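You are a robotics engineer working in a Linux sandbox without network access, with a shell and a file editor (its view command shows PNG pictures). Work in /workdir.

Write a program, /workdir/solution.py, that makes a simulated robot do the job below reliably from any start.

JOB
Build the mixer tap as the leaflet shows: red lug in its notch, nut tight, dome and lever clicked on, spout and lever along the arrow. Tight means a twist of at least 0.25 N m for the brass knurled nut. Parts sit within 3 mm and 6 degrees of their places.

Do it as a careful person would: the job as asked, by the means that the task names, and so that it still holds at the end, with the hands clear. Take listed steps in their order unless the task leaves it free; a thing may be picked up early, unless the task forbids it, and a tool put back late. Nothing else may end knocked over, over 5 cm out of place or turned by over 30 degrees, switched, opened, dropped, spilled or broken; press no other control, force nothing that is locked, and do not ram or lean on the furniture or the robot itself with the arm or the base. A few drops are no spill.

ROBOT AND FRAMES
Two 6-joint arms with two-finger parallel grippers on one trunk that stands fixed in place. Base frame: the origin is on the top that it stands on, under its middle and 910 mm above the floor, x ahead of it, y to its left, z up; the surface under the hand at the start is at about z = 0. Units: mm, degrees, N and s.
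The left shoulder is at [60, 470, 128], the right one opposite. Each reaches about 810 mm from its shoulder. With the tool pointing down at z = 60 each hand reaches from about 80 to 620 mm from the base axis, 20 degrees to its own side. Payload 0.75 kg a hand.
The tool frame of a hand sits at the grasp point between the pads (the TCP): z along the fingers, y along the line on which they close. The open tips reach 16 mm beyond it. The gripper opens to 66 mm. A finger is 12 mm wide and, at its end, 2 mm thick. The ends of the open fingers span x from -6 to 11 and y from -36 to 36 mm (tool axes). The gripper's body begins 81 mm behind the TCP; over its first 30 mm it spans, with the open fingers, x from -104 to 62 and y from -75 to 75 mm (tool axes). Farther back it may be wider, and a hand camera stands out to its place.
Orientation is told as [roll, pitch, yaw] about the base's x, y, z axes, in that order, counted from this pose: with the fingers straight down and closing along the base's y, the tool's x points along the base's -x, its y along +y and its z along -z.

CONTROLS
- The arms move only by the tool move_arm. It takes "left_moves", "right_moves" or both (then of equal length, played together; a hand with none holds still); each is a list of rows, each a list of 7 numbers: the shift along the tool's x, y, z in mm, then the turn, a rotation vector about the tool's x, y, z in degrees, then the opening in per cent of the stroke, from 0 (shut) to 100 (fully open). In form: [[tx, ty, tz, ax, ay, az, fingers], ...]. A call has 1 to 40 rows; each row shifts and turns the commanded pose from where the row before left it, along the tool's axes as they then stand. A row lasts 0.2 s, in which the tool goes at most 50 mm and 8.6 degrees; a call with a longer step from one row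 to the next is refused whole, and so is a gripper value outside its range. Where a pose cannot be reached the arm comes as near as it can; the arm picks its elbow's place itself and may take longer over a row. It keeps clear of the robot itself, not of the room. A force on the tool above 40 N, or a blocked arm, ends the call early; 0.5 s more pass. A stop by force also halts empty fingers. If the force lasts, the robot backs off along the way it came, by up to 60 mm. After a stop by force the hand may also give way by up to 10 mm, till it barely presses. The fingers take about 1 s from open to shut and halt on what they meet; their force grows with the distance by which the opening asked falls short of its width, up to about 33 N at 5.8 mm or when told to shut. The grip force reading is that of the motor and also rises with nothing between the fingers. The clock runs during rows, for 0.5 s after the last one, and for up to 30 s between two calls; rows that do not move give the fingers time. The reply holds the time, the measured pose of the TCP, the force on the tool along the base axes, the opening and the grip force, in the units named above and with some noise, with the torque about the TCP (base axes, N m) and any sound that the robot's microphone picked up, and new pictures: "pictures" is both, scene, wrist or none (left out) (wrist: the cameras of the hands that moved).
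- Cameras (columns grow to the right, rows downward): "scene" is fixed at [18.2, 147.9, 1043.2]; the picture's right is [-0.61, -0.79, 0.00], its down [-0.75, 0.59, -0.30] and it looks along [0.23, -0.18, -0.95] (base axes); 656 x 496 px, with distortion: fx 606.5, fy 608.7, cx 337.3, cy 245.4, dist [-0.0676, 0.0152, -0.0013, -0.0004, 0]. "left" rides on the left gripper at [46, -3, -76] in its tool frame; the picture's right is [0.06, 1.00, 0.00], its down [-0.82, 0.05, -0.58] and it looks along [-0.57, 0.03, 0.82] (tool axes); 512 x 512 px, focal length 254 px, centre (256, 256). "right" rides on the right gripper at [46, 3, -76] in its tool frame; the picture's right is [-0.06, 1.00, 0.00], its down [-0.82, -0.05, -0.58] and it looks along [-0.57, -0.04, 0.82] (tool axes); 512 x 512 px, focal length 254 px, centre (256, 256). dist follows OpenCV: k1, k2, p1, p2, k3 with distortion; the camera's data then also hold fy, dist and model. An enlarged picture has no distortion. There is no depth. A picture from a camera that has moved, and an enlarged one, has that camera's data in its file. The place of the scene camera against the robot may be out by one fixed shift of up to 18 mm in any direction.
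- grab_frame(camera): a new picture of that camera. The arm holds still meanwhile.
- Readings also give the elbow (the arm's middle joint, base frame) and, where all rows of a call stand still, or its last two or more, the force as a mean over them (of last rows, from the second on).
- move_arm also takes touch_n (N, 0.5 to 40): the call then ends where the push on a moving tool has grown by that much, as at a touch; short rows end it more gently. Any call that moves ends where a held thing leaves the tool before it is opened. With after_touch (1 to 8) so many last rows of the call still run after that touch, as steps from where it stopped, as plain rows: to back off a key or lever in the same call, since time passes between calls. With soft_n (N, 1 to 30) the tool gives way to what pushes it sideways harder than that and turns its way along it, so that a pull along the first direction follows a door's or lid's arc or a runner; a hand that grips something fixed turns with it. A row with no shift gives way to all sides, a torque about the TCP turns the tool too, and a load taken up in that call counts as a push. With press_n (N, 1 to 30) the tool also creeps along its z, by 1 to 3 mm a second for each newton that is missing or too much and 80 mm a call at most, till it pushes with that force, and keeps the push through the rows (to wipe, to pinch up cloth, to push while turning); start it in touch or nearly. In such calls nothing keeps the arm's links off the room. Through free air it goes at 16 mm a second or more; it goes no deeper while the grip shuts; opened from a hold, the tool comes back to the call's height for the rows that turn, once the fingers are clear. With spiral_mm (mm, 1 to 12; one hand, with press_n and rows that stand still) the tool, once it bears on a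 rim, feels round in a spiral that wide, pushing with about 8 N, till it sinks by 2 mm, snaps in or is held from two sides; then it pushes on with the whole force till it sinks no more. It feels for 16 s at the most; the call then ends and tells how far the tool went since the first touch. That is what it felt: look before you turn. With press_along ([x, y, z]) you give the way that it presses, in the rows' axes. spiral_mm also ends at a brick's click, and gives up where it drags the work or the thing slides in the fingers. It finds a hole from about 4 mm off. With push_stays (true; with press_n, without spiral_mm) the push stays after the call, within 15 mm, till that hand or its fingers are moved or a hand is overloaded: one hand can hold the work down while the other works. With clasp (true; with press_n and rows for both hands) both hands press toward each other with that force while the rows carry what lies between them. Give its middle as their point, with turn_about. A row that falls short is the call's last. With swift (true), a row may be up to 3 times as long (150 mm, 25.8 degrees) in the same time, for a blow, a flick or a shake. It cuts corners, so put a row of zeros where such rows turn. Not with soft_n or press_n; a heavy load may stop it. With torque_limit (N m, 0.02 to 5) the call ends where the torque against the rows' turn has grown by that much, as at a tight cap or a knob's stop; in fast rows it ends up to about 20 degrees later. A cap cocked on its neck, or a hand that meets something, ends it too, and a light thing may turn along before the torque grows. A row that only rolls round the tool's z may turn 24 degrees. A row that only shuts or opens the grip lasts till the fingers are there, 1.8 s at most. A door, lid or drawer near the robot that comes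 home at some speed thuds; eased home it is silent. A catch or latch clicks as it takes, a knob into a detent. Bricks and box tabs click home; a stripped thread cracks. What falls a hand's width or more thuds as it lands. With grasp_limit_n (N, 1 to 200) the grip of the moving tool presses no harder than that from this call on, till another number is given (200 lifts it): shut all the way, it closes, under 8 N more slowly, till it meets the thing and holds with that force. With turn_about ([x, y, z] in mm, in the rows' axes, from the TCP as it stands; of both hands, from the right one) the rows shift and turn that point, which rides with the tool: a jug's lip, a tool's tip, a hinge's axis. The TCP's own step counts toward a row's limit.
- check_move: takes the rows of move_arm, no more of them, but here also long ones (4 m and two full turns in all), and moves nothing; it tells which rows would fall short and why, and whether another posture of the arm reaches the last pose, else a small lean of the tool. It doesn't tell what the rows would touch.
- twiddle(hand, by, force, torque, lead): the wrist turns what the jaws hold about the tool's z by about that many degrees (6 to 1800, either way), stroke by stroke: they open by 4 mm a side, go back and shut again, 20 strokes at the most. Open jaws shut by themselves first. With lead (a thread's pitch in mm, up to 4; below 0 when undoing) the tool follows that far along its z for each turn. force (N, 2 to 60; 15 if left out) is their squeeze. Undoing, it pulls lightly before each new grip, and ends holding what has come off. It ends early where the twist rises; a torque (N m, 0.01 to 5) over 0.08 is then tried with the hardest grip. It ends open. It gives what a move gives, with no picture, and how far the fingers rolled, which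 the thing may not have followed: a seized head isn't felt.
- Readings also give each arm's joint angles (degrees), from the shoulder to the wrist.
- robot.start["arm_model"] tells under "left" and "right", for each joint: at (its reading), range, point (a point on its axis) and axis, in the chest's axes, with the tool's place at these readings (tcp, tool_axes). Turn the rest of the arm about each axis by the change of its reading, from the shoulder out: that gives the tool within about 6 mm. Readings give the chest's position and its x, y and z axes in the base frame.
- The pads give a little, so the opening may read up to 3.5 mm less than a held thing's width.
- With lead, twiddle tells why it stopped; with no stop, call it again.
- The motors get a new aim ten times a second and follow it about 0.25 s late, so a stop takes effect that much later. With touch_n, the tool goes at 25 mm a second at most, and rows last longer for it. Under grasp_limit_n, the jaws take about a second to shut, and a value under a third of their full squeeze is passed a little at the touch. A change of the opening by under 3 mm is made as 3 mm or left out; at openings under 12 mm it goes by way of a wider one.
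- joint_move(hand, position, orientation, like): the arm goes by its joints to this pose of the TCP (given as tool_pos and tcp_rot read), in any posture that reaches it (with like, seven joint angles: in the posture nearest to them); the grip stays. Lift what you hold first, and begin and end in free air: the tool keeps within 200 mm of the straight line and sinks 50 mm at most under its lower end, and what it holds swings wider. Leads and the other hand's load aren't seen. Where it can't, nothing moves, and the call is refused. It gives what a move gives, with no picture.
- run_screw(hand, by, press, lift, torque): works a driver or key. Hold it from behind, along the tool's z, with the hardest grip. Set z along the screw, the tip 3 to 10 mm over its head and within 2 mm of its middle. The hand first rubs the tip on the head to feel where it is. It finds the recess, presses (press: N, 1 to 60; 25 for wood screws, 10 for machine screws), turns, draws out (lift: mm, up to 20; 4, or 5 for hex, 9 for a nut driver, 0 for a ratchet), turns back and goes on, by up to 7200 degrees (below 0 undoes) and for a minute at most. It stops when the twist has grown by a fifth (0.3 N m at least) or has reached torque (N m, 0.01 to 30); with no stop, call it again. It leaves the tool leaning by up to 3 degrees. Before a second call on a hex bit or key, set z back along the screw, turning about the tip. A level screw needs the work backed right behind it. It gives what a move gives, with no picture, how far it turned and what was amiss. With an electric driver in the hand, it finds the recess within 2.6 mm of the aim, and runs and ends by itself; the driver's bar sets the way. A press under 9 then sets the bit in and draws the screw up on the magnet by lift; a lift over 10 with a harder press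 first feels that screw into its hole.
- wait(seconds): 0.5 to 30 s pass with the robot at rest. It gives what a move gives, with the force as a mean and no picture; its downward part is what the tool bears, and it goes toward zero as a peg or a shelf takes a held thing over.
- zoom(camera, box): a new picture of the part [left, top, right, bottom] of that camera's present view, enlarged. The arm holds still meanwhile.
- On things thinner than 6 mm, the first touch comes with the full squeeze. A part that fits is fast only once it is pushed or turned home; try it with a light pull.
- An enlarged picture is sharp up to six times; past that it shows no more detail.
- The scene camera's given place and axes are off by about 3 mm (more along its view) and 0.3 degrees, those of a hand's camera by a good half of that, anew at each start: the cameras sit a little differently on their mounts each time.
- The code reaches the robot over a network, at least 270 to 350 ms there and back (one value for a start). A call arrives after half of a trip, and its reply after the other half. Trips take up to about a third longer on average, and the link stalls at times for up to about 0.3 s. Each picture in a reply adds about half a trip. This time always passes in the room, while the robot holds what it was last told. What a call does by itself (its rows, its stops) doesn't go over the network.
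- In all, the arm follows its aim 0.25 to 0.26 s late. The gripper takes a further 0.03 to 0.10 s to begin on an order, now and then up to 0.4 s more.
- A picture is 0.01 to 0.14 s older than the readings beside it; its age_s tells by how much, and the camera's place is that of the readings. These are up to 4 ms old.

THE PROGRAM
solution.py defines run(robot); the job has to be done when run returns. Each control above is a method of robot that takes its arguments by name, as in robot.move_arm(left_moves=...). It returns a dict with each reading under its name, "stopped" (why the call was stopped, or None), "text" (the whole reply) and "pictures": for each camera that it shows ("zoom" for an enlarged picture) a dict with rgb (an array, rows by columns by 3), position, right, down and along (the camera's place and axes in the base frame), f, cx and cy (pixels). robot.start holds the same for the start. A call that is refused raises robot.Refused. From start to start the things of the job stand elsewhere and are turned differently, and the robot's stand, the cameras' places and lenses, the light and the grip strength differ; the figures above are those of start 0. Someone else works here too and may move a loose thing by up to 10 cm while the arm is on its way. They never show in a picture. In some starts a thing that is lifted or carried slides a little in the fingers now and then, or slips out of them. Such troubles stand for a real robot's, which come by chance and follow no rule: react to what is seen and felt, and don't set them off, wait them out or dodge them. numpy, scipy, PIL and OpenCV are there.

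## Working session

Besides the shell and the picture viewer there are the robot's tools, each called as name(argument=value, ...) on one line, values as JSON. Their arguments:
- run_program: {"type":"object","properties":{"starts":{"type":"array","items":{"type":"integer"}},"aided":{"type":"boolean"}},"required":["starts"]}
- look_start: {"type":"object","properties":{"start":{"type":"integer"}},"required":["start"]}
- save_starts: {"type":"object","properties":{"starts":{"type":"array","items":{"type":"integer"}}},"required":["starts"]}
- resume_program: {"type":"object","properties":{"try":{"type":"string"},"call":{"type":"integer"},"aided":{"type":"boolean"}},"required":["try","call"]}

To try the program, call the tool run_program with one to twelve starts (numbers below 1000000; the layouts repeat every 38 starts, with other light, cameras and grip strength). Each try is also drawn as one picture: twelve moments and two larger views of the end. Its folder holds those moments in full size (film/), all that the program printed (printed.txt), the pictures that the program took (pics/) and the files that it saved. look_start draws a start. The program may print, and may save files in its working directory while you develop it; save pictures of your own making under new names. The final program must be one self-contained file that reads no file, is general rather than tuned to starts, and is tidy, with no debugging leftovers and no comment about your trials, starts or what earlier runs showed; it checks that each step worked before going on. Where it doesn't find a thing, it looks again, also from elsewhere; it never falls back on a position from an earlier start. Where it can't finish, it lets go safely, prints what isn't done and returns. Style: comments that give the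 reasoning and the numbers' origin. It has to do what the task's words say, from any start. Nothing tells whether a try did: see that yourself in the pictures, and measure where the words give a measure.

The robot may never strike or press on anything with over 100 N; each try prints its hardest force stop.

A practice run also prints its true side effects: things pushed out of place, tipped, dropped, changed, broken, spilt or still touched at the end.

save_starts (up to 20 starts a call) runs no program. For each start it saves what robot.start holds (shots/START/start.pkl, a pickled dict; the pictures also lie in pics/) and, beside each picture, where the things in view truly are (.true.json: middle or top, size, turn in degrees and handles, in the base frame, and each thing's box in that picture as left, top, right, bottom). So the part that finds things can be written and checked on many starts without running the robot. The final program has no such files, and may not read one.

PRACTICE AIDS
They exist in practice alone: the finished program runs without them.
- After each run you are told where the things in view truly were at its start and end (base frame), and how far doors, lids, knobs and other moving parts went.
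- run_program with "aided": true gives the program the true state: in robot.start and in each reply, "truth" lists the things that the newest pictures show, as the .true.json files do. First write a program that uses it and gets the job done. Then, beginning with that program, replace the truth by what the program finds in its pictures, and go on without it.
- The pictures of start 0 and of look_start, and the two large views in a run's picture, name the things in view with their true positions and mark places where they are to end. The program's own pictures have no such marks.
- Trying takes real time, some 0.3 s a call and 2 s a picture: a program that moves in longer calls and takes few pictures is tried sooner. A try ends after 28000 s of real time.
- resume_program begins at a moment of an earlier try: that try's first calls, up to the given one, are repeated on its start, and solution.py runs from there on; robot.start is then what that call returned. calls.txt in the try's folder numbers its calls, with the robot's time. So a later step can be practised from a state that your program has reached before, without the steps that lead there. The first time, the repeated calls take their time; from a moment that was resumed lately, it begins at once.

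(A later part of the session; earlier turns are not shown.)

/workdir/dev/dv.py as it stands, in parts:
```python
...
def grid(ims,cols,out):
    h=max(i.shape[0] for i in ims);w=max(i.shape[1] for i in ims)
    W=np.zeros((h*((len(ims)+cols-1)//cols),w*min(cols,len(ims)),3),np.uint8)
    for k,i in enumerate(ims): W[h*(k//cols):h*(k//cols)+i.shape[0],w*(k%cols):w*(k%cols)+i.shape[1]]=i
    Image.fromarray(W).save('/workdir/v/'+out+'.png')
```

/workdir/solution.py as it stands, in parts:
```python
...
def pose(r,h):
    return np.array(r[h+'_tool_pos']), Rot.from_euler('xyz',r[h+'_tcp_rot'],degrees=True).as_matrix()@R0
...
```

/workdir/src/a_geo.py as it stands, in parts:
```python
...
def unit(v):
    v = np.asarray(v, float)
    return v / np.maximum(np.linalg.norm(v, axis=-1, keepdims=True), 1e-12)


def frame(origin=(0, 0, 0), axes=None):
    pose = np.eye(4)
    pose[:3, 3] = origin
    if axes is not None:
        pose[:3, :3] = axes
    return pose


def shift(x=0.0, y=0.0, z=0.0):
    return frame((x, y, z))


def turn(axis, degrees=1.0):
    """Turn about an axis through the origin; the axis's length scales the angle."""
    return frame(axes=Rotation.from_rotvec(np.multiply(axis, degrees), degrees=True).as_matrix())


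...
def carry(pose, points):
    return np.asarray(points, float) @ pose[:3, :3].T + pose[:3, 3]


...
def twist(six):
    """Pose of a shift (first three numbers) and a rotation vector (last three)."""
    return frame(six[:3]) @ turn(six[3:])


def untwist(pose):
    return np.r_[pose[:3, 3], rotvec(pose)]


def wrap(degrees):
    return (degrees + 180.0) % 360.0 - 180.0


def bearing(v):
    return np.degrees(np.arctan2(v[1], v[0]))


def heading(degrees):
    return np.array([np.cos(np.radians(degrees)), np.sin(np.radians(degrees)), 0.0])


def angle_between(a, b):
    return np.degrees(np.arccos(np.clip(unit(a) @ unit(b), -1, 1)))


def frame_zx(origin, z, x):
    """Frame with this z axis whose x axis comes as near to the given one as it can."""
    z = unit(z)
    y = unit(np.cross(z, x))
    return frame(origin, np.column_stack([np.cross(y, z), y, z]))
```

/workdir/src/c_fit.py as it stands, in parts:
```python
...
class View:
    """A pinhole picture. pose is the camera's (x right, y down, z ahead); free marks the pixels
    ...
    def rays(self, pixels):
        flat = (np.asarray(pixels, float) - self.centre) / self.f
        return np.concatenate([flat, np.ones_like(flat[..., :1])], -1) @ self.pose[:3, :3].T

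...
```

View /workdir/v/a.png

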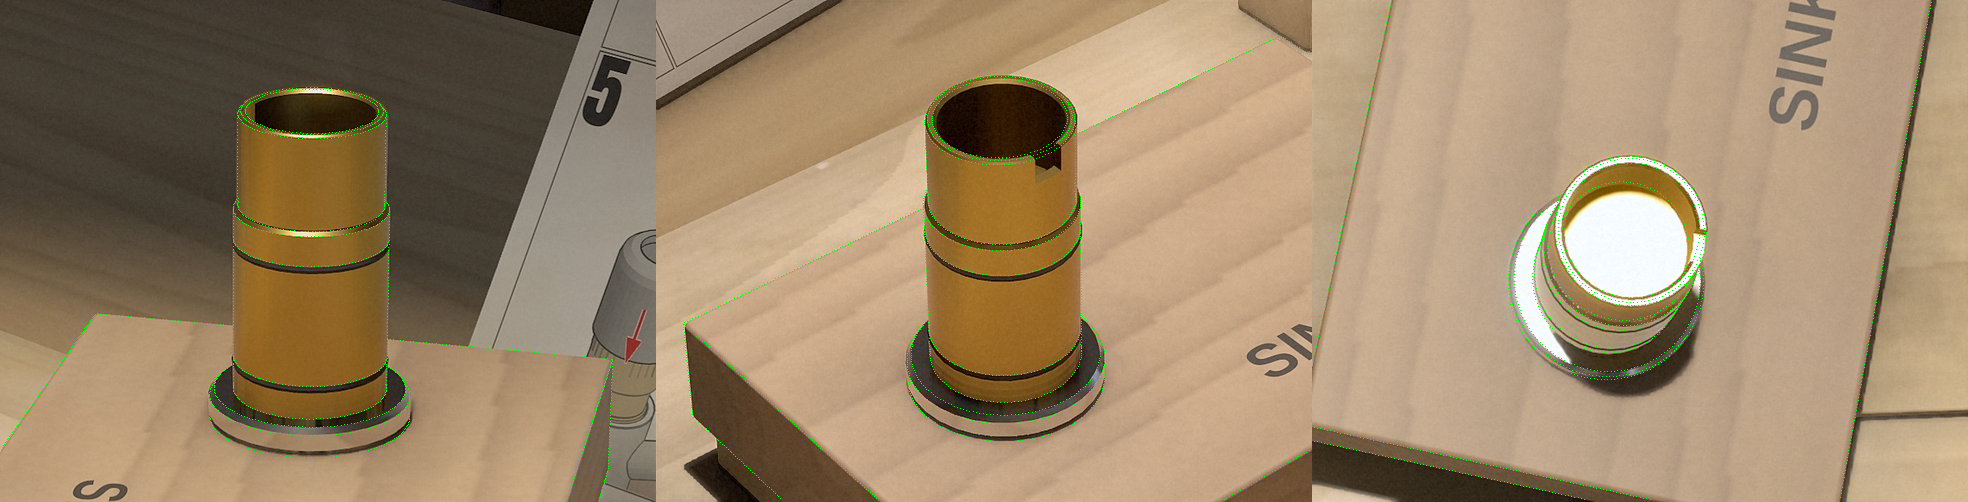

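```bash
cd /workdir && cat > dev/errmodel.py <<'E'
exec(open('/workdir/dev/geom.py').read())
from scipy.optimize import least_squares
G,res=pickle.load(open('/workdir/dev/blockfits.pkl','rb'))
R0=np.diag([-1.,1,-1])
IDX=[0,1,3,4,5,6]
def chain(m,q):
    T=shift(0,0,128);ax=[];pt=[]
    for k,j in enumerate(IDX):
        a=np.array(m['axis'][j]);p=np.array(m['point'][j])
        ax.append(T[:3,:3]@unit(a));pt.append(carry(T,p))
        T=T@frame(p)@turn(unit(a),q[k]-m['at'][j])@frame(-p)
    ta=np.array(m['tool_axes'])
    return T@frame_zx(m['tcp'],ta[2],ta[0]),np.array(ax),np.array(pt)
def tool(r,h): return frame(r[h+'_tool_pos'],Rotation.from_euler('xyz',r[h+'_tcp_rot'],degrees=True).as_matrix()@R0)
if __name__=='__main__':
  for s in(0,2,23):
    for h in('left','right'):
        D=[x for x in res if x[0]==s and x[1]==h]
        m=D[0][5][h]
        Q=np.array([np.array(x[2][h+'_joint angles'])[IDX] for x in D])
        fk=np.array([untwist(inv(chain(m,q)[0])@tool(x[2],h)) for q,x in zip(Q,D)])
        mount=np.array([untwist(inv(tool(x[2],h))@x[3]) for x in D])
        print(s,h,'fk err',np.abs(fk).max(0),'mount',mount.mean(0),mount.std(0))
        M=twist(mount.mean(0));B=D[0][4]
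        # per-view joint error
        E=[]
        for q,x in zip(Q,D):
            cam=B@inv(x[6])@x[3]
            f=lambda d:untwist(inv(cam)@x[3]@inv(chain(m,q)[0]@M)@chain(m,q+d)[0]@M)
            E.append(least_squares(f,np.zeros(6)).x)
        E=np.array(E)
        print('  joint err mean',E.mean(0),'sd',E.std(0))
        if s==2 and h=='left':
            for q,e,x in zip(Q,E,D): print('    ',q,e,round(x[7],2))
E
python3 dev/errmodel.py
```

```text
0 left fk err [0.48 0.55 0.59 0.1  0.1  0.09] mount [ 46.    -3.06 -76.74 -28.09 -26.46  83.72] [0.61 0.7  0.21 0.05 0.05 0.03]
  joint err mean [ 0.86  0.6  -0.28 -2.7   0.17 -0.75] sd [0.25 0.66 1.34 0.26 0.78 0.35]
0 right fk err [0.33 0.36 0.57 0.12 0.09 0.08] mount [ 45.98   3.17 -76.97 -26.84 -28.57  90.26] [0.88 0.74 0.36 0.06 0.04 0.04]
  joint err mean [-0.26 -0.82  1.11  2.56 -2.4   0.16] sd [0.49 2.14 3.84 0.48 2.38 1.02]
2 left fk err [0.46 0.44 0.6  0.1  0.08 0.13] mount [ 46.23  -2.24 -77.15 -28.09 -26.5   83.53] [0.74 0.61 0.24 0.1  0.07 0.04]
  joint err mean [ 1.72 -0.98  1.77 -2.68 -3.49 -1.49] sd [0.4  2.01 4.03 0.57 2.22 0.77]
     [ 73.7  31.1  38.9 -13.6  96.8  50.4] [ 2.25 -1.88  3.85 -3.53 -4.58 -0.74] 0.36
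     [55.2 24.9 46.1 11.3 95.  15. ] [ 1.27 -0.61  1.03 -2.22 -2.94 -2.09] 0.4
     [52.  24.  45.8 13.9 96.4 -8.9] [ 0.87 -1.83  3.32 -1.73 -4.39 -2.69] 0.39
     [ 56.   21.9  53.1   8.4  88.6 -27. ] [ 2.28  1.39 -3.11 -3.49 -0.15 -1.17] 0.38
     [ 61.2  16.4  59.3   0.2  84.2 -42.4] [ 1.73 -0.52  0.68 -2.62 -2.8  -1.62] 0.41
     [ 56.2   8.7  79.    8.1  65.3 -68.9] [ 1.86 -1.33  2.53 -2.62 -4.64 -1.47] 0.46
     [ 58.6  22.3  50.4   3.5  87.3 -88.4] [ 1.18 -1.49  2.6  -1.68 -4.13 -2.1 ] 0.37
     [  72.8   23.8   47.9  -16.3   88.6 -102.3] [ 2.04 -0.01  0.15 -2.82 -2.33 -1.07] 0.3
     [ 42.5  35.8  30.2  25.7 102.1 -96.3] [ 1.28 -4.03  7.83 -2.27 -6.7  -3.6 ] 0.44
     [ 52.2  35.4  30.9  13.7 100.  -73.6] [ 1.2  -2.44  4.51 -1.89 -5.04 -2.42] 0.43
     [ 68.5  12.   76.5 -10.5  66.5 -39. ] [ 2.01  0.01  0.23 -3.01 -2.63 -1.13] 0.34
     [ 61.7  16.6  63.7   0.5  78.5 -29.7] [ 1.86 -0.44  0.53 -2.81 -2.69 -1.37] 0.4
     [ 60.3  31.6  39.7   3.8  94.6 -12.9] [ 1.88 -1.15  1.94 -2.93 -3.56 -1.34] 0.33
     [ 81.5  30.6  39.1 -24.6 100.4  22.8] [ 1.57 -1.61  3.05 -2.39 -4.22 -1.21] 0.4
     [ 55.   40.   23.7  13.1 105.4  23.3] [  1.51   6.15 -12.48  -2.2    4.06  -0.44] 0.39
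     [62.4 13.8 67.6  3.4 76.6 43.5] [ 1.56 -0.88  1.45 -2.61 -3.28 -1.71] 0.42
     [70.5  7.5 78.  -7.7 68.5 70.8] [ 1.93 -1.25  2.41 -3.29 -4.1  -1.16] 0.39
     [63.8 27.3 47.6  1.5 87.7 85.6] [ 2.07 -2.36  4.39 -3.37 -5.2  -1.36] 0.38
     [ 81.2  31.9  45.3 -25.2  90.2 115.5] [ 1.71 -1.91  3.71 -2.66 -4.43 -0.9 ] 0.45
     [ 73.9  39.3  28.4 -15.   98.8 129.3] [ 2.41 -3.3   6.78 -3.55 -5.95 -0.27] 0.38
2 right fk err [0.51 0.49 0.54 0.13 0.11 0.11] mount [ 46.97   2.9  -77.43 -26.84 -28.47  90.19] [0.66 0.8  0.2  0.12 0.1  0.05]
  joint err mean [ 0.78 -0.26  0.77 -0.48 -1.32  1.39] sd [0.47 0.7  0.91 0.43 0.72 0.58]
23 left fk err [0.45 0.56 0.58 0.12 0.07 0.13] mount [ 46.82  -2.74 -77.42 -28.09 -26.48  83.61] [0.44 0.51 0.17 0.06 0.05 0.03]
  joint err mean [-0.91  0.04  0.08  1.86  0.6  -3.26] sd [0.42 1.15 2.19 0.57 1.22 0.61]
23 right fk err [0.6  0.39 0.7  0.1  0.07 0.09] mount [ 46.65   2.13 -77.31 -26.84 -28.52  90.22] [1.1  0.69 0.47 0.05 0.06 0.04]
  joint err mean [-0.42  1.84 -1.51 -1.41  2.97 -0.95] sd [0.41 1.08 2.07 0.53 1.79 2.16]
```

```bash
cd /workdir && cat > dev/err2.py <<'E'
import sys; sys.argv=['']
__name__='x';exec(open('/workdir/dev/errmodel.py').read())
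for s in(0,2,23):
    Ms={}
    for h in('left','right'):
        D=[x for x in res if x[0]==s and x[1]==h]
        A=np.vstack([np.c_[tool(x[2],h)[:3,:3],np.eye(3)] for x in D]);b=np.concatenate([x[3][:3,3]-tool(x[2],h)[:3,3] for x in D])
        c=np.linalg.lstsq(A,b,rcond=None)[0];print(s,h,'mount',c[:3],'base shift',c[3:],'res',(A@c-b).std().round(2))
        Ms[h]=frame(c[:3],Rotation.from_matrix([(inv(tool(x[2],h))@x[3])[:3,:3] for x in D]).mean().as_matrix())
    D=[x for x in res if x[0]==s]
    def resid(p,mode,raw=False):
        B=D[0][4]@twist([p[0],p[1],p[2],0,0,p[3]]);out=[]
        for x in D:
            h=x[1];o=p[4:22] if h=='left' else p[22:40]
            q=np.array(x[2][h+'_joint angles'])[IDX];m=x[5][h]
            T,ax,pt=chain(m,q)
            com=carry(T,[0,0,-90]);tq=np.array([ax[k]@np.cross(com-pt[k],[0,0,-1.]) for k in range(6)])
            tq[1]+=ax[1]@np.cross(pt[2]-pt[1],[0,0,-1.])
            d=o[:6].copy()
            if mode>=2: d+=o[12:18]*tq/np.array([100,500,300,100,100,100])
            T2=tool(x[2],h)@inv(T)@chain(m,q+d)[0]
            cam=T2@Ms[h]@(twist(o[6:12]) if mode>=1 else np.eye(4))
            e=untwist(inv(inv(x[3])@x[6])@inv(cam)@B)
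            out.append(e if raw else np.linalg.solve(np.linalg.cholesky(x[8]+np.diag([.2,.2,.2,.1,.1,.1])**2),e))
        if raw: return np.array(out)
        pr=np.r_[1,1,3,1,[3]*6,[1.5]*3,[.2]*3,[2]*6,[3]*6,[1.5]*3,[.2]*3,[2]*6]
        return np.r_[np.concatenate(out),p/pr]
    for mode in(0,1,2):
        r=least_squares(resid,np.zeros(40),args=(mode,),loss='soft_l1')
        e=resid(r.x,mode,True)
        print(' mode',mode,'cost',round(r.cost),'rms',np.sqrt((e**2).mean(0)),'B',r.x[:4]);print('    L',r.x[4:10+6*mode]);print('    R',r.x[22:28+6*mode])
E
python3 dev/err2.py
```

```text
0 left mount [ 46.44  -2.85 -76.06] base shift [-0.06 -0.84  0.91] res 0.14
0 right mount [ 46.37   2.75 -76.05] base shift [-0.55  1.03  1.09] res 0.14
 mode 0 cost 403 rms [1.25 0.82 1.42 0.63 0.3  0.15] B [3.58 3.6  1.26 0.44]
    L [ 0.25  0.52 -0.57 -2.63  0.57 -0.95]
    R [-0.46 -0.23  0.04  2.44 -2.12 -0.17]
 mode 1 cost 199 rms [0.42 0.46 1.24 0.61 0.28 0.15] B [1.51 2.74 1.08 0.61]
    L [ 0.5   0.25 -0.19 -2.78  0.45 -0.51 -1.98 -0.13  0.93 -0.13  0.02  0.04]
    R [-0.13 -0.28  0.09  2.31 -2.13  0.01 -0.82 -0.44 -0.26  0.07  0.19  0.13]
 mode 2 cost 190 rms [0.4  0.44 1.17 0.6  0.28 0.15] B [1.51 1.67 0.87 0.59]
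    L [ 0.57  0.76  0.44 -2.79  0.38 -0.47 -2.09 -0.18  0.64 -0.17  0.04  0.05 -0.   -0.28 -0.79 -0.13  0.35  0.02]
    R [-0.14 -0.38  0.7   2.32 -2.18  0.02 -0.87 -0.49 -0.21  0.08  0.19  0.13 -0.   -0.09 -0.32  0.18 -0.13  0.01]
2 left mount [ 46.46  -2.73 -76.05] base shift [0.88 0.36 1.21] res 0.17
2 right mount [ 46.48   2.72 -76.21] base shift [-0.87 -1.    1.02] res 0.16
 mode 0 cost 342 rms [0.66 0.87 0.77 0.45 0.55 0.16] B [-2.62 -4.77 -1.48  0.82]
    L [ 0.96  0.04  0.01 -2.3  -2.56 -1.57]
    R [-0.19  0.09  0.36  0.17 -1.31 -0.28]
 mode 1 cost 224 rms [0.49 0.33 0.72 0.42 0.42 0.14] B [-3.85 -3.54  0.25  0.5 ]
    L [ 1.13 -0.02 -0.02 -2.4  -2.66 -1.75  0.9   0.57  0.24 -0.11  0.03  0.01]
    R [-0.28  0.31  0.07  0.16 -0.97 -0.04  1.19 -0.02 -2.58 -0.28 -0.17 -0.13]
 mode 2 cost 217 rms [0.5  0.31 0.64 0.43 0.42 0.14] B [-4.55 -3.6  -0.8   0.44]
    L [ 1.12 -0.03 -1.83 -2.41 -2.33 -1.82  0.91 -0.07  1.3  -0.1   0.02  0.01 -0.    0.07  1.56  0.17 -0.77 -0.  ]
    R [-0.38  0.16 -0.44  0.17 -0.93 -0.07  1.24 -0.64 -1.98 -0.31 -0.17 -0.13  0.    0.15  0.51  0.13 -0.12 -0.02]
23 left mount [ 46.5   -2.79 -76.13] base shift [-0.25  0.93  1.13] res 0.13
23 right mount [ 46.46   2.79 -76.21] base shift [ 1.14 -0.95  1.15] res 0.15
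 mode 0 cost 592 rms [2.73 2.06 0.79 1.14 0.67 0.18] B [ 6.    4.26  3.9  -0.48]
    L [-0.35 -0.2  -0.33  2.13  1.08 -3.14]
    R [-0.22  0.52 -0.4  -1.69  3.83 -0.92]
 mode 1 cost 355 rms [2.18 2.01 0.72 1.12 0.62 0.15] B [ 6.09  3.77  1.91 -0.84]
    L [-0.36 -0.02 -0.13  2.21  0.97 -3.53 -0.14 -0.43 -1.47 -0.17  0.23  0.15]
    R [-0.18  0.65 -0.56 -1.62  3.67 -0.54  0.57 -2.8   0.71  0.02 -0.04 -0.04]
 mode 2 cost 340 rms [2.08 1.88 0.69 1.15 0.62 0.15] B [ 3.56  3.19  1.4  -0.78]
    L [-0.62  0.11 -1.42  2.19  1.13 -3.71 -0.02 -0.61 -1.41 -0.2   0.23  0.15 -0.    0.07  1.   -0.04 -0.29 -0.02]
    R [-0.36  1.78 -0.42 -1.64  3.62 -0.79  0.43 -2.4   0.02 -0.01 -0.05 -0.05 -0.   -0.47 -0.67 -0.38  0.58 -0.01]
```

```bash
cd /workdir && cat > src/d_arm.py <<'E'
# ---------------------------------------------------------------------------------------------
# The arms
# ---------------------------------------------------------------------------------------------
DOWN = frame(axes=np.diag([-1.0, 1.0, -1.0]))  # the tool's axes at roll = pitch = yaw = 0
STROKE = 66.0
WRIST_TO_TOOL = np.array([[0.0, 0, 1], [0, 1, 0], [-1, 0, 0]])


def _about(k, degrees):
    c, s = np.cos(np.radians(degrees)), np.sin(np.radians(degrees))
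    i, j = (k + 1) % 3, (k + 2) % 3
    axes = np.eye(3)
    axes[i, i], axes[i, j], axes[j, i], axes[j, j] = c, -s, s, c
    return axes


class Linkage:
    """Kinematics of one arm, from the robot's arm model: waist, shoulder, elbow and a wrist
    whose three axes meet. The left arm's waist and rolls count the other way round."""

    MOVING = [0, 1, 3, 4, 5, 6]  # the model's third joint is fixed

    def __init__(self, model, chest):
        points = np.array(model["point"], float) + chest
        self.shoulder, elbow, wrist = points[1], points[3], points[5]
        self.upper = np.linalg.norm(elbow - self.shoulder)
        self.fore = np.linalg.norm(wrist - elbow)
        self.hand = np.linalg.norm(np.add(model["tcp"], chest) - wrist)
        self.crank = angle_between(elbow - self.shoulder, Z) * np.sign(
            np.cross(Z, elbow - self.shoulder) @ model["axis"][1]) - model["at"][1]
        self.sense = np.sign(model["axis"][0][2])
        self.limits = np.array(model["range"], float)[self.MOVING].T

    def joints(self, q):
        """Elbow, wrist and the tool's pose."""
        plane = _about(2, self.sense * q[0])
        elbow = self.shoulder + self.upper * (plane @ _about(1, q[1] + self.crank))[:, 2]
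        fore = plane @ _about(1, q[1] + q[2] - 90)
        wrist = elbow + self.fore * fore[:, 0]
        axes = fore @ _about(0, self.sense * q[3]) @ _about(1, q[4]) @ _about(0, self.sense * q[5])
        return elbow, wrist, frame(wrist + self.hand * axes[:, 0], axes @ WRIST_TO_TOOL)

    def tool(self, q):
        return self.joints(q)[2]

    def solve(self, pose, near=None):
        """Joint angles for a pose, limits aside, or None beyond reach. The wrist bends downward,
        unless angles are given to stay near to."""
        out = pose[:3, 3] - self.hand * pose[:3, 2] - self.shoulder
        span = np.linalg.norm(out)
        if not abs(self.upper - self.fore) + 1 < span < self.upper + self.fore - 1:
            return None
        lift = np.arccos((span ** 2 + self.upper ** 2 - self.fore ** 2) / (2 * span * self.upper))
        bend = np.arccos((span ** 2 - self.upper ** 2 - self.fore ** 2) / (2 * self.fore * self.upper))
        lean = angle_between(out, Z) - np.degrees(lift)
        q = np.array([self.sense * bearing(out), lean - self.crank, np.degrees(bend) + self.crank])
        rest = (_about(2, bearing(out)) @ _about(1, q[1] + q[2] - 90)).T @ pose[:3, :3] @ WRIST_TO_TOOL.T
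        ways = [np.r_[q, self.sense * bearing((-s * rest[2, 0], s * rest[1, 0])),
                      s * angle_between(rest[:, 0], X),
                      self.sense * bearing((s * rest[0, 2], s * rest[0, 1]))] for s in (1, -1)]
        if near is None:
            return ways[0]
        return min((near + wrap(way - near) for way in ways), key=lambda way: np.abs(way - near).sum())

    def margin(self, q):
        """Degrees to the nearest joint limit."""
        return -1.0 if q is None else min((q - self.limits[0]).min(), (self.limits[1] - q).min())


def rows_along(poses, opening, speed, spin):
    """Rows of move_arm that lead through the poses in straight lines."""
    rows = []
    for a, b in zip(poses, poses[1:]):
        way = untwist(inv(a) @ b)
        n = max(1, int(np.ceil(max(np.linalg.norm(way[:3]) / speed, np.linalg.norm(way[3:]) / spin))))
        for k in range(n):
            step = carry(turn(way[3:], -k / n), way[:3] / n)
            rows.append([*map(float, step), *map(float, way[3:] / n), float(opening)])
    return rows


E
cat > dev/build.sh <<'E'
#!/bin/bash
# usage: build.sh test_file  -> solution.py
cd /workdir; cat src/[a-y]_*.py "$@" > solution.py; python3 -m py_compile solution.py
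E
chmod +x dev/build.sh; cat > dev/t_fric.py <<'E'
import pickle
def run(robot):
    log=[];rng=np.random.default_rng(0);r=robot.start
    for h,sg in(('left',1),('right',-1)):
        K=Linkage(robot.start['arm_model'][h],np.array([0,0,128.]))
        rd=lambda r:frame(r[h+'_tool_pos'],Rotation.from_euler('xyz',r[h+'_tcp_rot'],degrees=True).as_matrix())@DOWN
        aim=rd(robot.start)
        def go(T,tag,hold=1,g=100,**k):
            nonlocal aim
            r=robot.move_arm(**{h+'_moves':rows_along([aim,T],g,25,6)+[[0,0,0,0,0,0,g]]*hold},**k);aim=T
            q=np.array(r[h+'_joint angles'])[K.MOVING]
            log.append((h,tag,K.solve(T,q),K.solve(rd(r),q),q,r[h+'_force']));return r
        for P in([300,sg*250,230],[220,sg*60,260],[420,sg*160,330]):
            T=frame(P)@DOWN;go(T,'far');q0=K.solve(T)
            for i in range(10):
                go(K.tool(q0+rng.choice([-1,1],6)*rng.uniform(1,2.5,6)),'rnd')
            for i in range(3):
                qs=[q0+a for a in (1.2,-1,.8,-.65,.5,-.4,.3,-.2,.1,0)]
                rows=rows_along([aim]+[K.tool(q) for q in qs],100,40,8)
                robot.move_arm(**{h+'_moves':rows});aim=K.tool(q0);go(aim,'dither');go(K.tool(q0+rng.choice([-2,2],6)),'rnd')
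        go(frame([330,sg*250,200])@DOWN,'far')
        pics=[]
        for g in(100,60,15):
            r=go(aim,'grip',hold=6,g=g,pictures='wrist')
            z=robot.zoom(camera=h,box=[150,150,362,362])
            pics.append((r[h+'_finger_gap'],rd(r),r['pictures'][h],z['pictures']['zoom']))
        pickle.dump(pics,open(f'fingers_{h}.pkl','wb'))
        go(frame([330,sg*450,300])@DOWN,'far')
    pickle.dump(log,open('fric.pkl','wb'))
E
dev/build.sh dev/t_fric.py; python3 - <<'E'
exec(open('/workdir/dev/dv.py').read())
T,am,out=pickle.load(open('/workdir/runs/007_start2/views.pkl','rb'))
for h,r,p in out[::7]:
    K=Linkage(am[h],np.array([0,0,128.]));q=np.array(r[h+'_joint angles'])[K.MOVING]
    rd=frame(r[h+'_tool_pos'],Rotation.from_euler('xyz',r[h+'_tcp_rot'],degrees=True).as_matrix())@DOWN
    print(untwist(inv(rd)@K.tool(q)),K.solve(rd)-q,K.upper,K.fore,K.hand,K.crank)
E
```

```text
[ 0.27 -0.05  0.38 -0.02  0.07  0.04] [ 0.   -0.01 -0.05 -0.05  0.    0.02] 305.84581082630507 300.0603272677013 199.72826540076898 11.216618693088016
[ 0.42 -0.11 -0.41 -0.03  0.09  0.  ] [ 0.    0.06 -0.03  0.08  0.02  0.01] 305.84581082630507 300.0603272677013 199.72826540076898 11.216618693088016
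[ 0.06  0.33 -0.4  -0.02  0.03  0.03] [ 0.04 -0.03  0.13 -0.01 -0.13  0.04] 305.84581082630507 300.0603272677013 199.72826540076898 11.216618693088016
[ 0.06 -0.04 -0.35  0.01  0.02 -0.07] [-0.02 -0.01  0.07 -0.   -0.08  0.08] 305.9214441650013 299.9942332779082 199.72007911073936 11.225662639118067
[-0.22 -0.37 -0.49  0.05  0.03 -0.07] [-0.01  0.02  0.09  0.02 -0.03  0.  ] 305.9214441650013 299.9942332779082 199.72007911073936 11.225662639118067
[ 0.2  -0.    0.11  0.04 -0.01 -0.06] [-0.04  0.03 -0.05  0.04  0.02  0.04] 305.9214441650013 299.9942332779082 199.72007911073936 11.225662639118067
```

run_program(starts=[0,2])

```text
start 0: the program crashed; ended at 70 s after 41 calls; force stops 0; side effects: none; picture: runs/008_start0/film.png
truly, at the start (base frame, mm): tap body block middle [226.0, -31.0, 84.0], turned -19.0 degrees; tap cartridge middle [195.0, 138.0, 42.0], turned -85.0 degrees; swivel spout middle [295.0, -255.0, 34.0], turned 154.0 degrees; brass knurled nut middle [258.0, 241.0, 23.0], turned 177.0 degrees; chrome dome cover middle [295.0, 152.0, 36.0], turned 71.0 degrees; tap lever middle [344.0, 345.0, 28.0], turned 91.0 degrees; tap parts board middle [289.0, -15.0, 40.0], turned -91.0 degrees; tap leaflet middle [612.0, -30.0, 133.0], turned -98.0 degrees
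truly, at the end (base frame, mm): tap body block middle [226.0, -31.0, 84.0], turned -19.0 degrees; tap cartridge middle [195.0, 138.0, 42.0], turned -85.0 degrees; swivel spout middle [295.0, -255.0, 34.0], turned 154.0 degrees; brass knurled nut middle [258.0, 241.0, 23.0], turned 177.0 degrees; chrome dome cover middle [295.0, 152.0, 36.0], turned 71.0 degrees; tap lever middle [344.0, 345.0, 28.0], turned 91.0 degrees; tap parts board middle [289.0, -15.0, 40.0], turned -91.0 degrees; tap leaflet middle [612.0, -30.0, 133.0], turned -98.0 degrees
Traceback (most recent call last):
  File "solution.py", line 467, in run
    go(K.tool(q0+rng.choice([-1,1],6)*rng.uniform(1,2.5,6)),'rnd')
              ~~^~~~~~~~~~~~~~~~~~~~~~~~~~~~~~~~~~~~~~~~~~
TypeError: unsupported operand type(s) for +: 'NoneType' and 'float'

start 2: the program crashed; ended at 69 s after 41 calls; force stops 0; side effects: none; picture: runs/008_start2/film.png
truly, at the start (base frame, mm): tap body block middle [311.0, -44.0, 84.0], turned 130.0 degrees; tap cartridge middle [137.0, 216.0, 42.0], turned 67.0 degrees; swivel spout middle [315.0, -331.0, 25.0], turned -67.0 degrees; brass knurled nut middle [272.0, 260.0, 23.0], turned -61.0 degrees; chrome dome cover middle [321.0, 180.0, 36.0], turned -168.0 degrees; tap lever middle [388.0, 283.0, 28.0], turned 156.0 degrees; tap parts board middle [285.0, -31.0, 40.0], turned -87.0 degrees; tap leaflet middle [587.0, 4.0, 133.0], turned -95.0 degrees
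truly, at the end (base frame, mm): tap body block middle [311.0, -44.0, 84.0], turned 130.0 degrees; tap cartridge middle [137.0, 216.0, 42.0], turned 67.0 degrees; swivel spout middle [315.0, -331.0, 25.0], turned -67.0 degrees; brass knurled nut middle [272.0, 260.0, 23.0], turned -61.0 degrees; chrome dome cover middle [321.0, 180.0, 36.0], turned -168.0 degrees; tap lever middle [388.0, 283.0, 28.0], turned 156.0 degrees; tap leaflet middle [587.0, 4.0, 133.0], turned -95.0 degrees; tap parts board middle [285.0, -31.0, 40.0], turned -87.0 degrees
Traceback (most recent call last):
  File "solution.py", line 467, in run
    go(K.tool(q0+rng.choice([-1,1],6)*rng.uniform(1,2.5,6)),'rnd')
              ~~^~~~~~~~~~~~~~~~~~~~~~~~~~~~~~~~~~~~~~~~~~
TypeError: unsupported operand type(s) for +: 'NoneType' and 'float'
```

```bash
cd /workdir && python3 - <<'E'
exec(open('/workdir/dev/dv.py').read())
for s in(0,2):
    d=sorted(glob.glob(f'/workdir/runs/*_start{s}'))[-1]
    L=pickle.load(open(d+'/fric.pkl','rb'))
    for h in('left','right'):
        l=[x for x in L if x[0]==h]
        for k in range(3):
            seg=l[17*k:17*k+17]
            c=np.array([x[2] for x in seg]);q=np.array([x[3] for x in seg])
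            dq=np.diff(q,axis=0)[:10];e=(c-q)[1:11]
            fit=[]
            for j in range(6):
                m=np.abs(dq[:,j])>.3
                A=np.c_[np.sign(dq[m,j]),np.ones(m.sum())];x=np.linalg.lstsq(A,e[m,j],rcond=None)[0];fit.append((*x,(A@x-e[m,j]).std()))
            fit=np.array(fit).T
            print(s,h[0],'band',fit[0],'bias',fit[1],'sd',fit[2],'dith',np.array([x[2]-x[3] for x in seg if x[1]=='dither']).std(0))
P=pickle.load(open(d+'/fingers_left.pkl','rb'))
print([p[0] for p in P])
grid([(255*(p[k]['rgb']/255.)**.6).astype(np.uint8) for k in(2,3) for p in P],3,'a')
E
```

```text
Traceback (most recent call last):
  File "<stdin>", line 4, in <module>
FileNotFoundError: [Errno 2] No such file or directory: '/workdir/runs/008_start0/fric.pkl'
```

View /workdir/v/a.png

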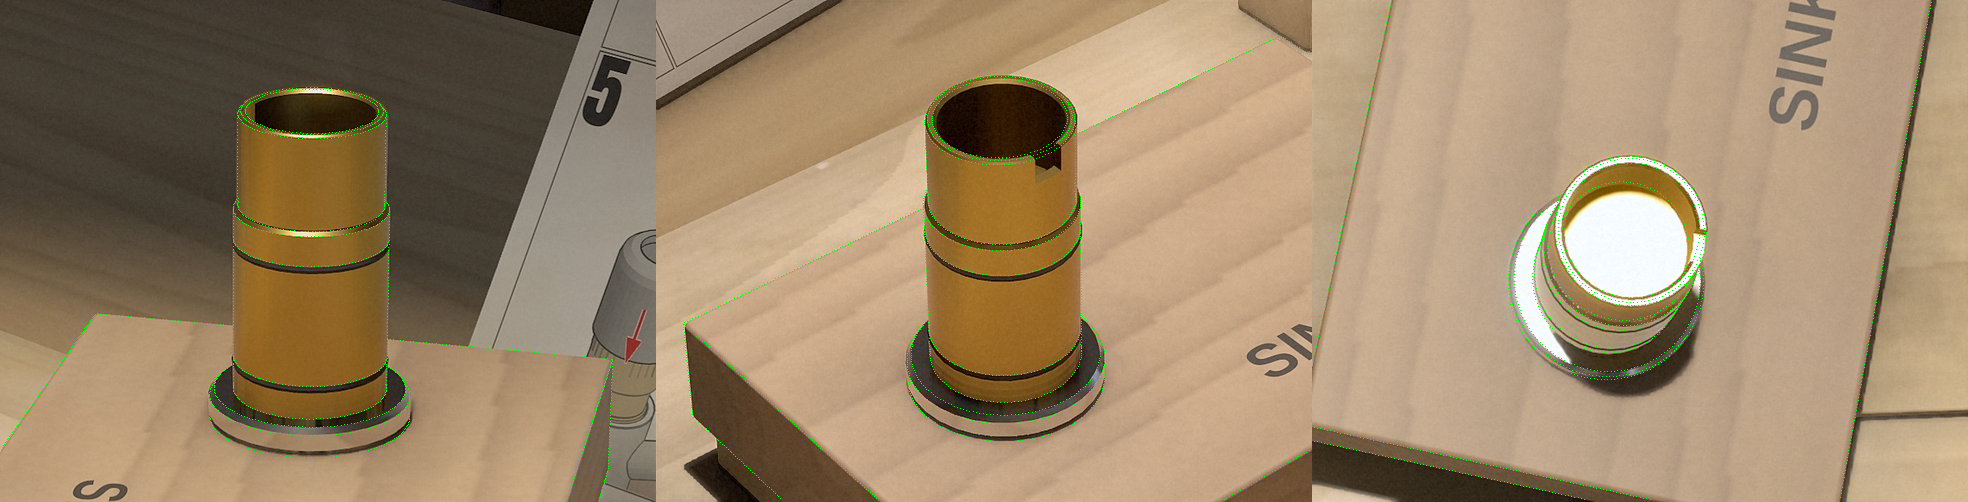

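```bash
cd /workdir && sed -i 's/\[420,sg\*160,330\]/[380,sg*160,280]/' dev/t_fric.py && dev/build.sh dev/t_fric.py && cat >> dev/dv.py <<'E'
def start_truth(s):
    T={}
    for c in ('scene','left','right'):
        for t in json.load(open(f'/workdir/shots/{s%38}/pics/000_{c}.true.json'))['things']: T[t['name']]=t
    return T
def lastrun(s): return sorted(glob.glob(f'/workdir/runs/*_start{s}'))[-1]
E
python3 - <<'E'
exec(open('/workdir/dev/dv.py').read())
o=[]
for s in range(38):
    t=start_truth(s)['tap body block'];b=np.array(t['centre'])-60*heading(t['yaw'])
    o.append(f"{s}:({b[0]:.0f},{b[1]:.0f}) L{np.hypot(b[0]-60,b[1]-470):.0f} R{np.hypot(b[0]-60,b[1]+470):.0f}")
for i in range(0,38,5): print(' | '.join(o[i:i+5]))
E
```

```text
0:(169,-11) L494 R471 | 1:(270,-17) L531 R499 | 2:(350,-90) L630 R478 | 3:(144,6) L472 R483 | 4:(286,-78) L593 R453
5:(360,34) L529 R587 | 6:(163,49) L433 R530 | 7:(256,60) L454 R565 | 8:(231,22) L480 R521 | 9:(283,41) L483 R558
10:(248,-134) L633 R385 | 11:(179,-89) L571 R399 | 12:(203,64) L431 R553 | 13:(240,26) L480 R527 | 14:(350,28) L529 R576
15:(252,13) L496 R520 | 16:(258,38) L475 R545 | 17:(244,43) L465 R545 | 18:(253,-18) L525 R492 | 19:(218,-51) L545 R448
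20:(190,-53) L538 R437 | 21:(245,47) L462 R549 | 22:(131,27) L449 R502 | 23:(352,2) L551 R555 | 24:(275,24) L495 R539
25:(248,20) L487 R525 | 26:(194,-29) L517 R460 | 27:(293,-69) L587 R464 | 28:(324,-89) L618 R464 | 29:(340,-57) L597 R499
30:(247,7) L499 R513 | 31:(285,44) L482 R561 | 32:(251,32) L478 R537 | 33:(254,-73) L576 R442 | 34:(168,-1) L484 R481
35:(326,-15) L553 R527 | 36:(167,17) L465 R499 | 37:(242,21) L484 R523
```

run_program(starts=[0,2])

```text
start 0: the program ran to its end; ended at 234 s after 136 calls; force stops 0; side effects: none; picture: runs/009_start0/film.png
truly, at the start (base frame, mm): tap body block middle [226.0, -31.0, 84.0], turned -19.0 degrees; tap cartridge middle [195.0, 138.0, 42.0], turned -85.0 degrees; swivel spout middle [295.0, -255.0, 34.0], turned 154.0 degrees; brass knurled nut middle [258.0, 241.0, 23.0], turned 177.0 degrees; chrome dome cover middle [295.0, 152.0, 36.0], turned 71.0 degrees; tap lever middle [344.0, 345.0, 28.0], turned 91.0 degrees; tap parts board middle [289.0, -15.0, 40.0], turned -91.0 degrees; tap leaflet middle [612.0, -30.0, 133.0], turned -98.0 degrees
truly, at the end (base frame, mm): tap body block middle [226.0, -31.0, 84.0], turned -19.0 degrees; tap cartridge middle [195.0, 138.0, 42.0], turned -85.0 degrees; swivel spout middle [295.0, -255.0, 34.0], turned 154.0 degrees; brass knurled nut middle [258.0, 241.0, 23.0], turned 177.0 degrees; chrome dome cover middle [295.0, 152.0, 36.0], turned 71.0 degrees; tap lever middle [344.0, 345.0, 28.0], turned 91.0 degrees

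start 2: the program ran to its end; ended at 229 s after 136 calls; force stops 0; side effects: none; picture: runs/009_start2/film.png
truly, at the start (base frame, mm): tap body block middle [311.0, -44.0, 84.0], turned 130.0 degrees; tap cartridge middle [137.0, 216.0, 42.0], turned 67.0 degrees; swivel spout middle [315.0, -331.0, 25.0], turned -67.0 degrees; brass knurled nut middle [272.0, 260.0, 23.0], turned -61.0 degrees; chrome dome cover middle [321.0, 180.0, 36.0], turned -168.0 degrees; tap lever middle [388.0, 283.0, 28.0], turned 156.0 degrees; tap parts board middle [285.0, -31.0, 40.0], turned -87.0 degrees; tap leaflet middle [587.0, 4.0, 133.0], turned -95.0 degrees
truly, at the end (base frame, mm): tap body block middle [311.0, -44.0, 84.0], turned 130.0 degrees; tap cartridge middle [137.0, 216.0, 42.0], turned 67.0 degrees; swivel spout middle [315.0, -331.0, 25.0], turned -67.0 degrees; brass knurled nut middle [272.0, 260.0, 23.0], turned -61.0 degrees; chrome dome cover middle [321.0, 180.0, 36.0], turned -168.0 degrees; tap lever middle [388.0, 283.0, 28.0], turned 156.0 degrees
```

```bash
cd /workdir && python3 - <<'E'
exec(open('/workdir/dev/dv.py').read())
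for s in(0,2):
    d=lastrun(s)
    L=pickle.load(open(d+'/fric.pkl','rb'))
    for h in('left','right'):
        l=[x for x in L if x[0]==h]
        for k in range(3):
            seg=l[17*k:17*k+17]
            c=np.array([x[2] for x in seg]);q=np.array([x[3] for x in seg])
            dq=np.diff(q,axis=0)[:10];e=(c-q)[1:11]
            fit=[]
            for j in range(6):
                m=np.abs(dq[:,j])>.3
                A=np.c_[np.sign(dq[m,j]),np.ones(m.sum())];x=np.linalg.lstsq(A,e[m,j],rcond=None)[0];fit.append((*x,(A@x-e[m,j]).std()))
            fit=np.array(fit).T
            print(s,h[0],'band',fit[0],'bias',fit[1],'sd',fit[2],'dith',np.array([x[2]-x[3] for x in seg if x[1]=='dither']).std(0))
P=pickle.load(open(d+'/fingers_left.pkl','rb'))
print([p[0] for p in P])
grid([(255*(p[k]['rgb']/255.)**.6).astype(np.uint8) for k in(2,3) for p in P],3,'a')
E
```

```text
0 l band [0.02 0.54 0.41 0.25 0.25 0.13] bias [ 0.36  0.41 -0.69 -0.28  0.47  0.27] sd [0.14 0.06 0.27 0.15 0.17 0.19] dith [0.15 0.26 0.31 0.03 0.07 0.18]
0 l band [0.05 0.72 0.42 0.17 0.14 0.21] bias [-0.17  0.09 -0.46  0.33  0.31 -0.1 ] sd [0.06 0.12 0.16 0.1  0.18 0.05] dith [0.06 0.04 0.27 0.01 0.16 0.07]
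0 l band [0.04 0.7  0.32 0.12 0.13 0.05] bias [ 0.23  0.1  -0.52 -0.23  0.22  0.13] sd [0.08 0.17 0.26 0.14 0.29 0.12] dith [0.03 0.29 0.16 0.01 0.1  0.08]
0 r band [0.12 0.54 0.33 0.15 0.21 0.11] bias [-0.03 -0.05 -0.1  -0.06  0.08 -0.06] sd [0.13 0.13 0.08 0.06 0.14 0.15] dith [0.02 0.29 0.13 0.05 0.06 0.11]
0 r band [0.04 0.62 0.44 0.1  0.24 0.08] bias [-0.06 -0.59  0.4   0.45 -0.07 -0.04] sd [0.09 0.2  0.21 0.09 0.24 0.12] dith [0.03 0.29 0.17 0.08 0.22 0.07]
0 r band [0.12 0.69 0.41 0.15 0.05 0.17] bias [-0.03 -0.56  0.22 -0.03 -0.22 -0.16] sd [0.09 0.21 0.41 0.09 0.27 0.14] dith [0.04 0.23 0.13 0.06 0.11 0.19]
2 l band [0.05 0.51 0.34 0.19 0.09 0.05] bias [ 0.3   0.48 -0.43 -0.31  0.08  0.28] sd [0.1  0.14 0.21 0.16 0.1  0.14] dith [0.1  0.1  0.04 0.06 0.08 0.09]
2 l band [-0.02  0.56  0.37  0.19  0.3   0.2 ] bias [-0.26 -0.08 -0.23  0.27  0.12 -0.23] sd [0.04 0.13 0.38 0.1  0.21 0.15] dith [0.07 0.08 0.15 0.05 0.16 0.01]
2 l band [-0.04  0.73  0.41  0.13  0.11  0.15] bias [ 0.22 -0.02 -0.18 -0.21  0.08  0.14] sd [0.15 0.09 0.32 0.13 0.17 0.16] dith [0.03 0.27 0.13 0.   0.13 0.07]
2 r band [0.11 0.55 0.55 0.11 0.27 0.09] bias [-0.01 -0.14 -0.09 -0.14 -0.01 -0.02] sd [0.13 0.14 0.18 0.13 0.14 0.12] dith [0.05 0.06 0.04 0.05 0.18 0.01]
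2 r band [-0.07  0.73  0.22  0.13  0.22  0.11] bias [-0.03 -0.74  0.29  0.35 -0.27  0.02] sd [0.08 0.1  0.16 0.13 0.19 0.21] dith [0.04 0.38 0.06 0.07 0.07 0.07]
2 r band [0.11 0.66 0.18 0.09 0.22 0.16] bias [-0.11 -0.63  0.32 -0.05 -0.17 -0.11] sd [0.09 0.18 0.3  0.13 0.2  0.11] dith [0.09 0.22 0.14 0.   0.25 0.1 ]
[66.0, 40.1, 9.9]
```

View /workdir/v/a.png

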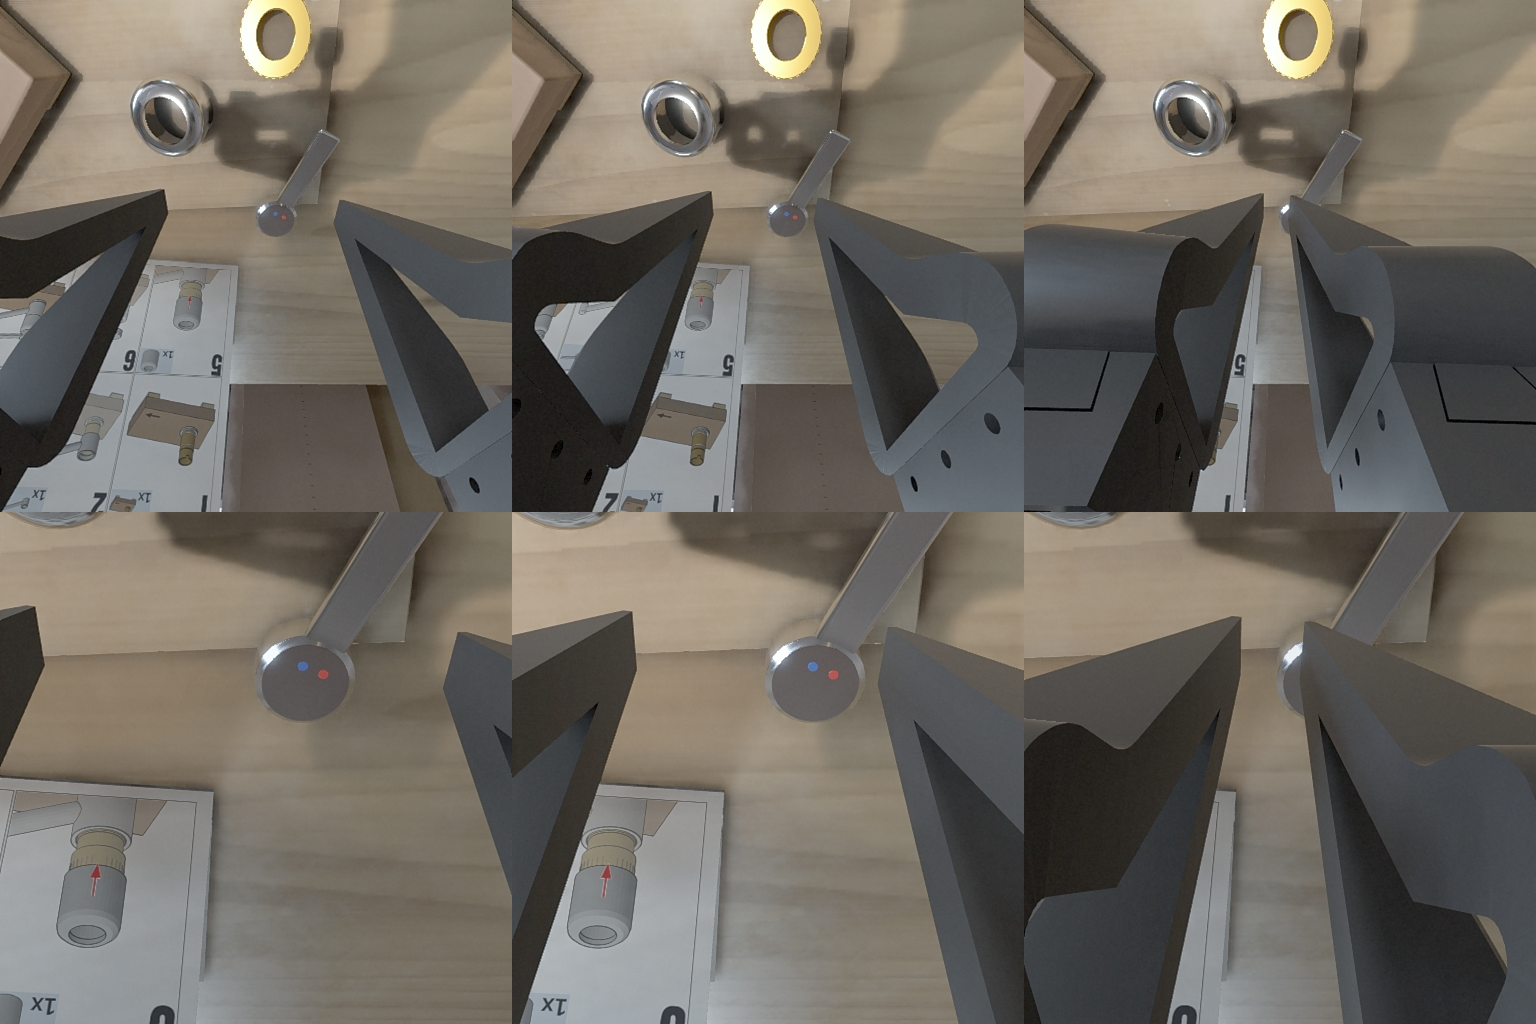

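```bash
cd /workdir && python3 - <<'E'
exec(open('/workdir/dev/dv.py').read())
P=pickle.load(open(lastrun(2)+'/fingers_left.pkl','rb'))
Ms={}
for h in('left','right'):
    Rs=[];fs=[]
    for s in range(40):
        d=pickle.load(open(f'/workdir/shots/{s}/start.pkl','rb'))
        T=frame(d[h+'_tool_pos'],Rotation.from_euler('xyz',d[h+'_tcp_rot'],degrees=True).as_matrix())@DOWN
        Rs.append((inv(T)@View(d['pictures'][h]).pose));fs.append([d['pictures'][h][k] for k in('f','cx','cy')])
    Rs=np.array(Rs);Rm=Rotation.from_matrix(Rs[:,:3,:3]);m=Rm.mean()
    print(h,Rs[:,:3,3].mean(0),Rs[:,:3,3].std(0),m.as_rotvec(degrees=True),(m.inv()*Rm).as_rotvec(degrees=True).std(0),np.mean(fs,0),np.std(fs,0));print(np.round(m.as_matrix().T,4).tolist())
    Ms[h]=frame([46.46,-2.78 if h=='left' else 2.78,-76.1],m.as_matrix())
def tri(us,sg,k):
    A=[];b=[]
    for u,p in zip(us,P):
        if u is None: continue
        v=View(p[k],Ms['left']);d=unit(v.rays(np.array(u)));N=np.eye(3)-np.outer(d,d)
        A.append(N);b.append(N@(v.pose[:3,3]-sg*Y*p[0]/2))
    A=np.vstack(A);b=np.concatenate(b);x=np.linalg.lstsq(A,b,rcond=None)[0];return x,np.abs(A@x-b).max().round(2)
print(tri([(35,94),(121,98.5),(217,104.5)],-1,3),tri([(44,152),(124,157),(216,163)],-1,3))
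print(tri([(457,120),(376,115),(281,109)],1,3),tri([(443,176),(366,171),(280,167)],1,3))
print('base',tri([(50,462),(113,462),(186,465)],-1,2),tri([(420,462),(362,465),(298,467)],1,2))
print('knee',tri([(25,240),(100,243),(189,248)],-1,2),tri([(480,262),(408,257),(326,252)],1,2))
print('hump',tri([None,(50,231),(165,238)],-1,2),tri([None,(455,252),(348,247)],1,2))
# fingertip places over the starts
for h in('left','right'):
    ims=[]
    for s in range(0,12):
        ims.append(cv2.resize(np.array(Image.open(f'/workdir/shots/{s}/pics/000_{h}.png'))[175:235,145:365],None,fx=2,fy=2))
    grid(ims,4,'a' if h=='left' else 'b')
E
```

```text
left [ 46.43  -2.82 -77.06] [0.69 0.6  0.22] [-28.08 -26.46  83.63] [0.06 0.07 0.06] [253.9 256.  256. ] [0. 0. 0.]
[[0.0597, 0.9982, 0.0001], [-0.8166, 0.0489, -0.5751], [-0.574, 0.0342, 0.8181]]
right [ 46.54   2.79 -77.23] [0.92 0.9  0.2 ] [-26.88 -28.53  90.21] [0.06 0.07 0.06] [253.9 256.  256. ] [0. 0. 0.]
[[-0.0598, 0.9982, -0.0001], [-0.8167, -0.049, -0.575], [-0.574, -0.0343, 0.8181]]
(array([10.55, -1.71, 15.67]), np.float64(0.15)) (array([ 0.73, -1.69, 15.4 ]), np.float64(0.13))
(array([10.16, -1.65, 16.03]), np.float64(0.07)) (array([-0.79, -0.94, 17.96]), np.float64(0.24))
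base (array([-21.26,  -8.64, -57.52]), np.float64(0.14)) (array([-22.85,   5.47, -56.47]), np.float64(0.63))
knee (array([ 21.32,  -8.18, -38.79]), np.float64(0.13)) (array([ 21.89,   6.02, -39.13]), np.float64(0.18))
hump (array([ 28.14,  -9.01, -46.69]), np.float64(0.06)) (array([ 28.26,   6.  , -46.89]), np.float64(0.03))
```

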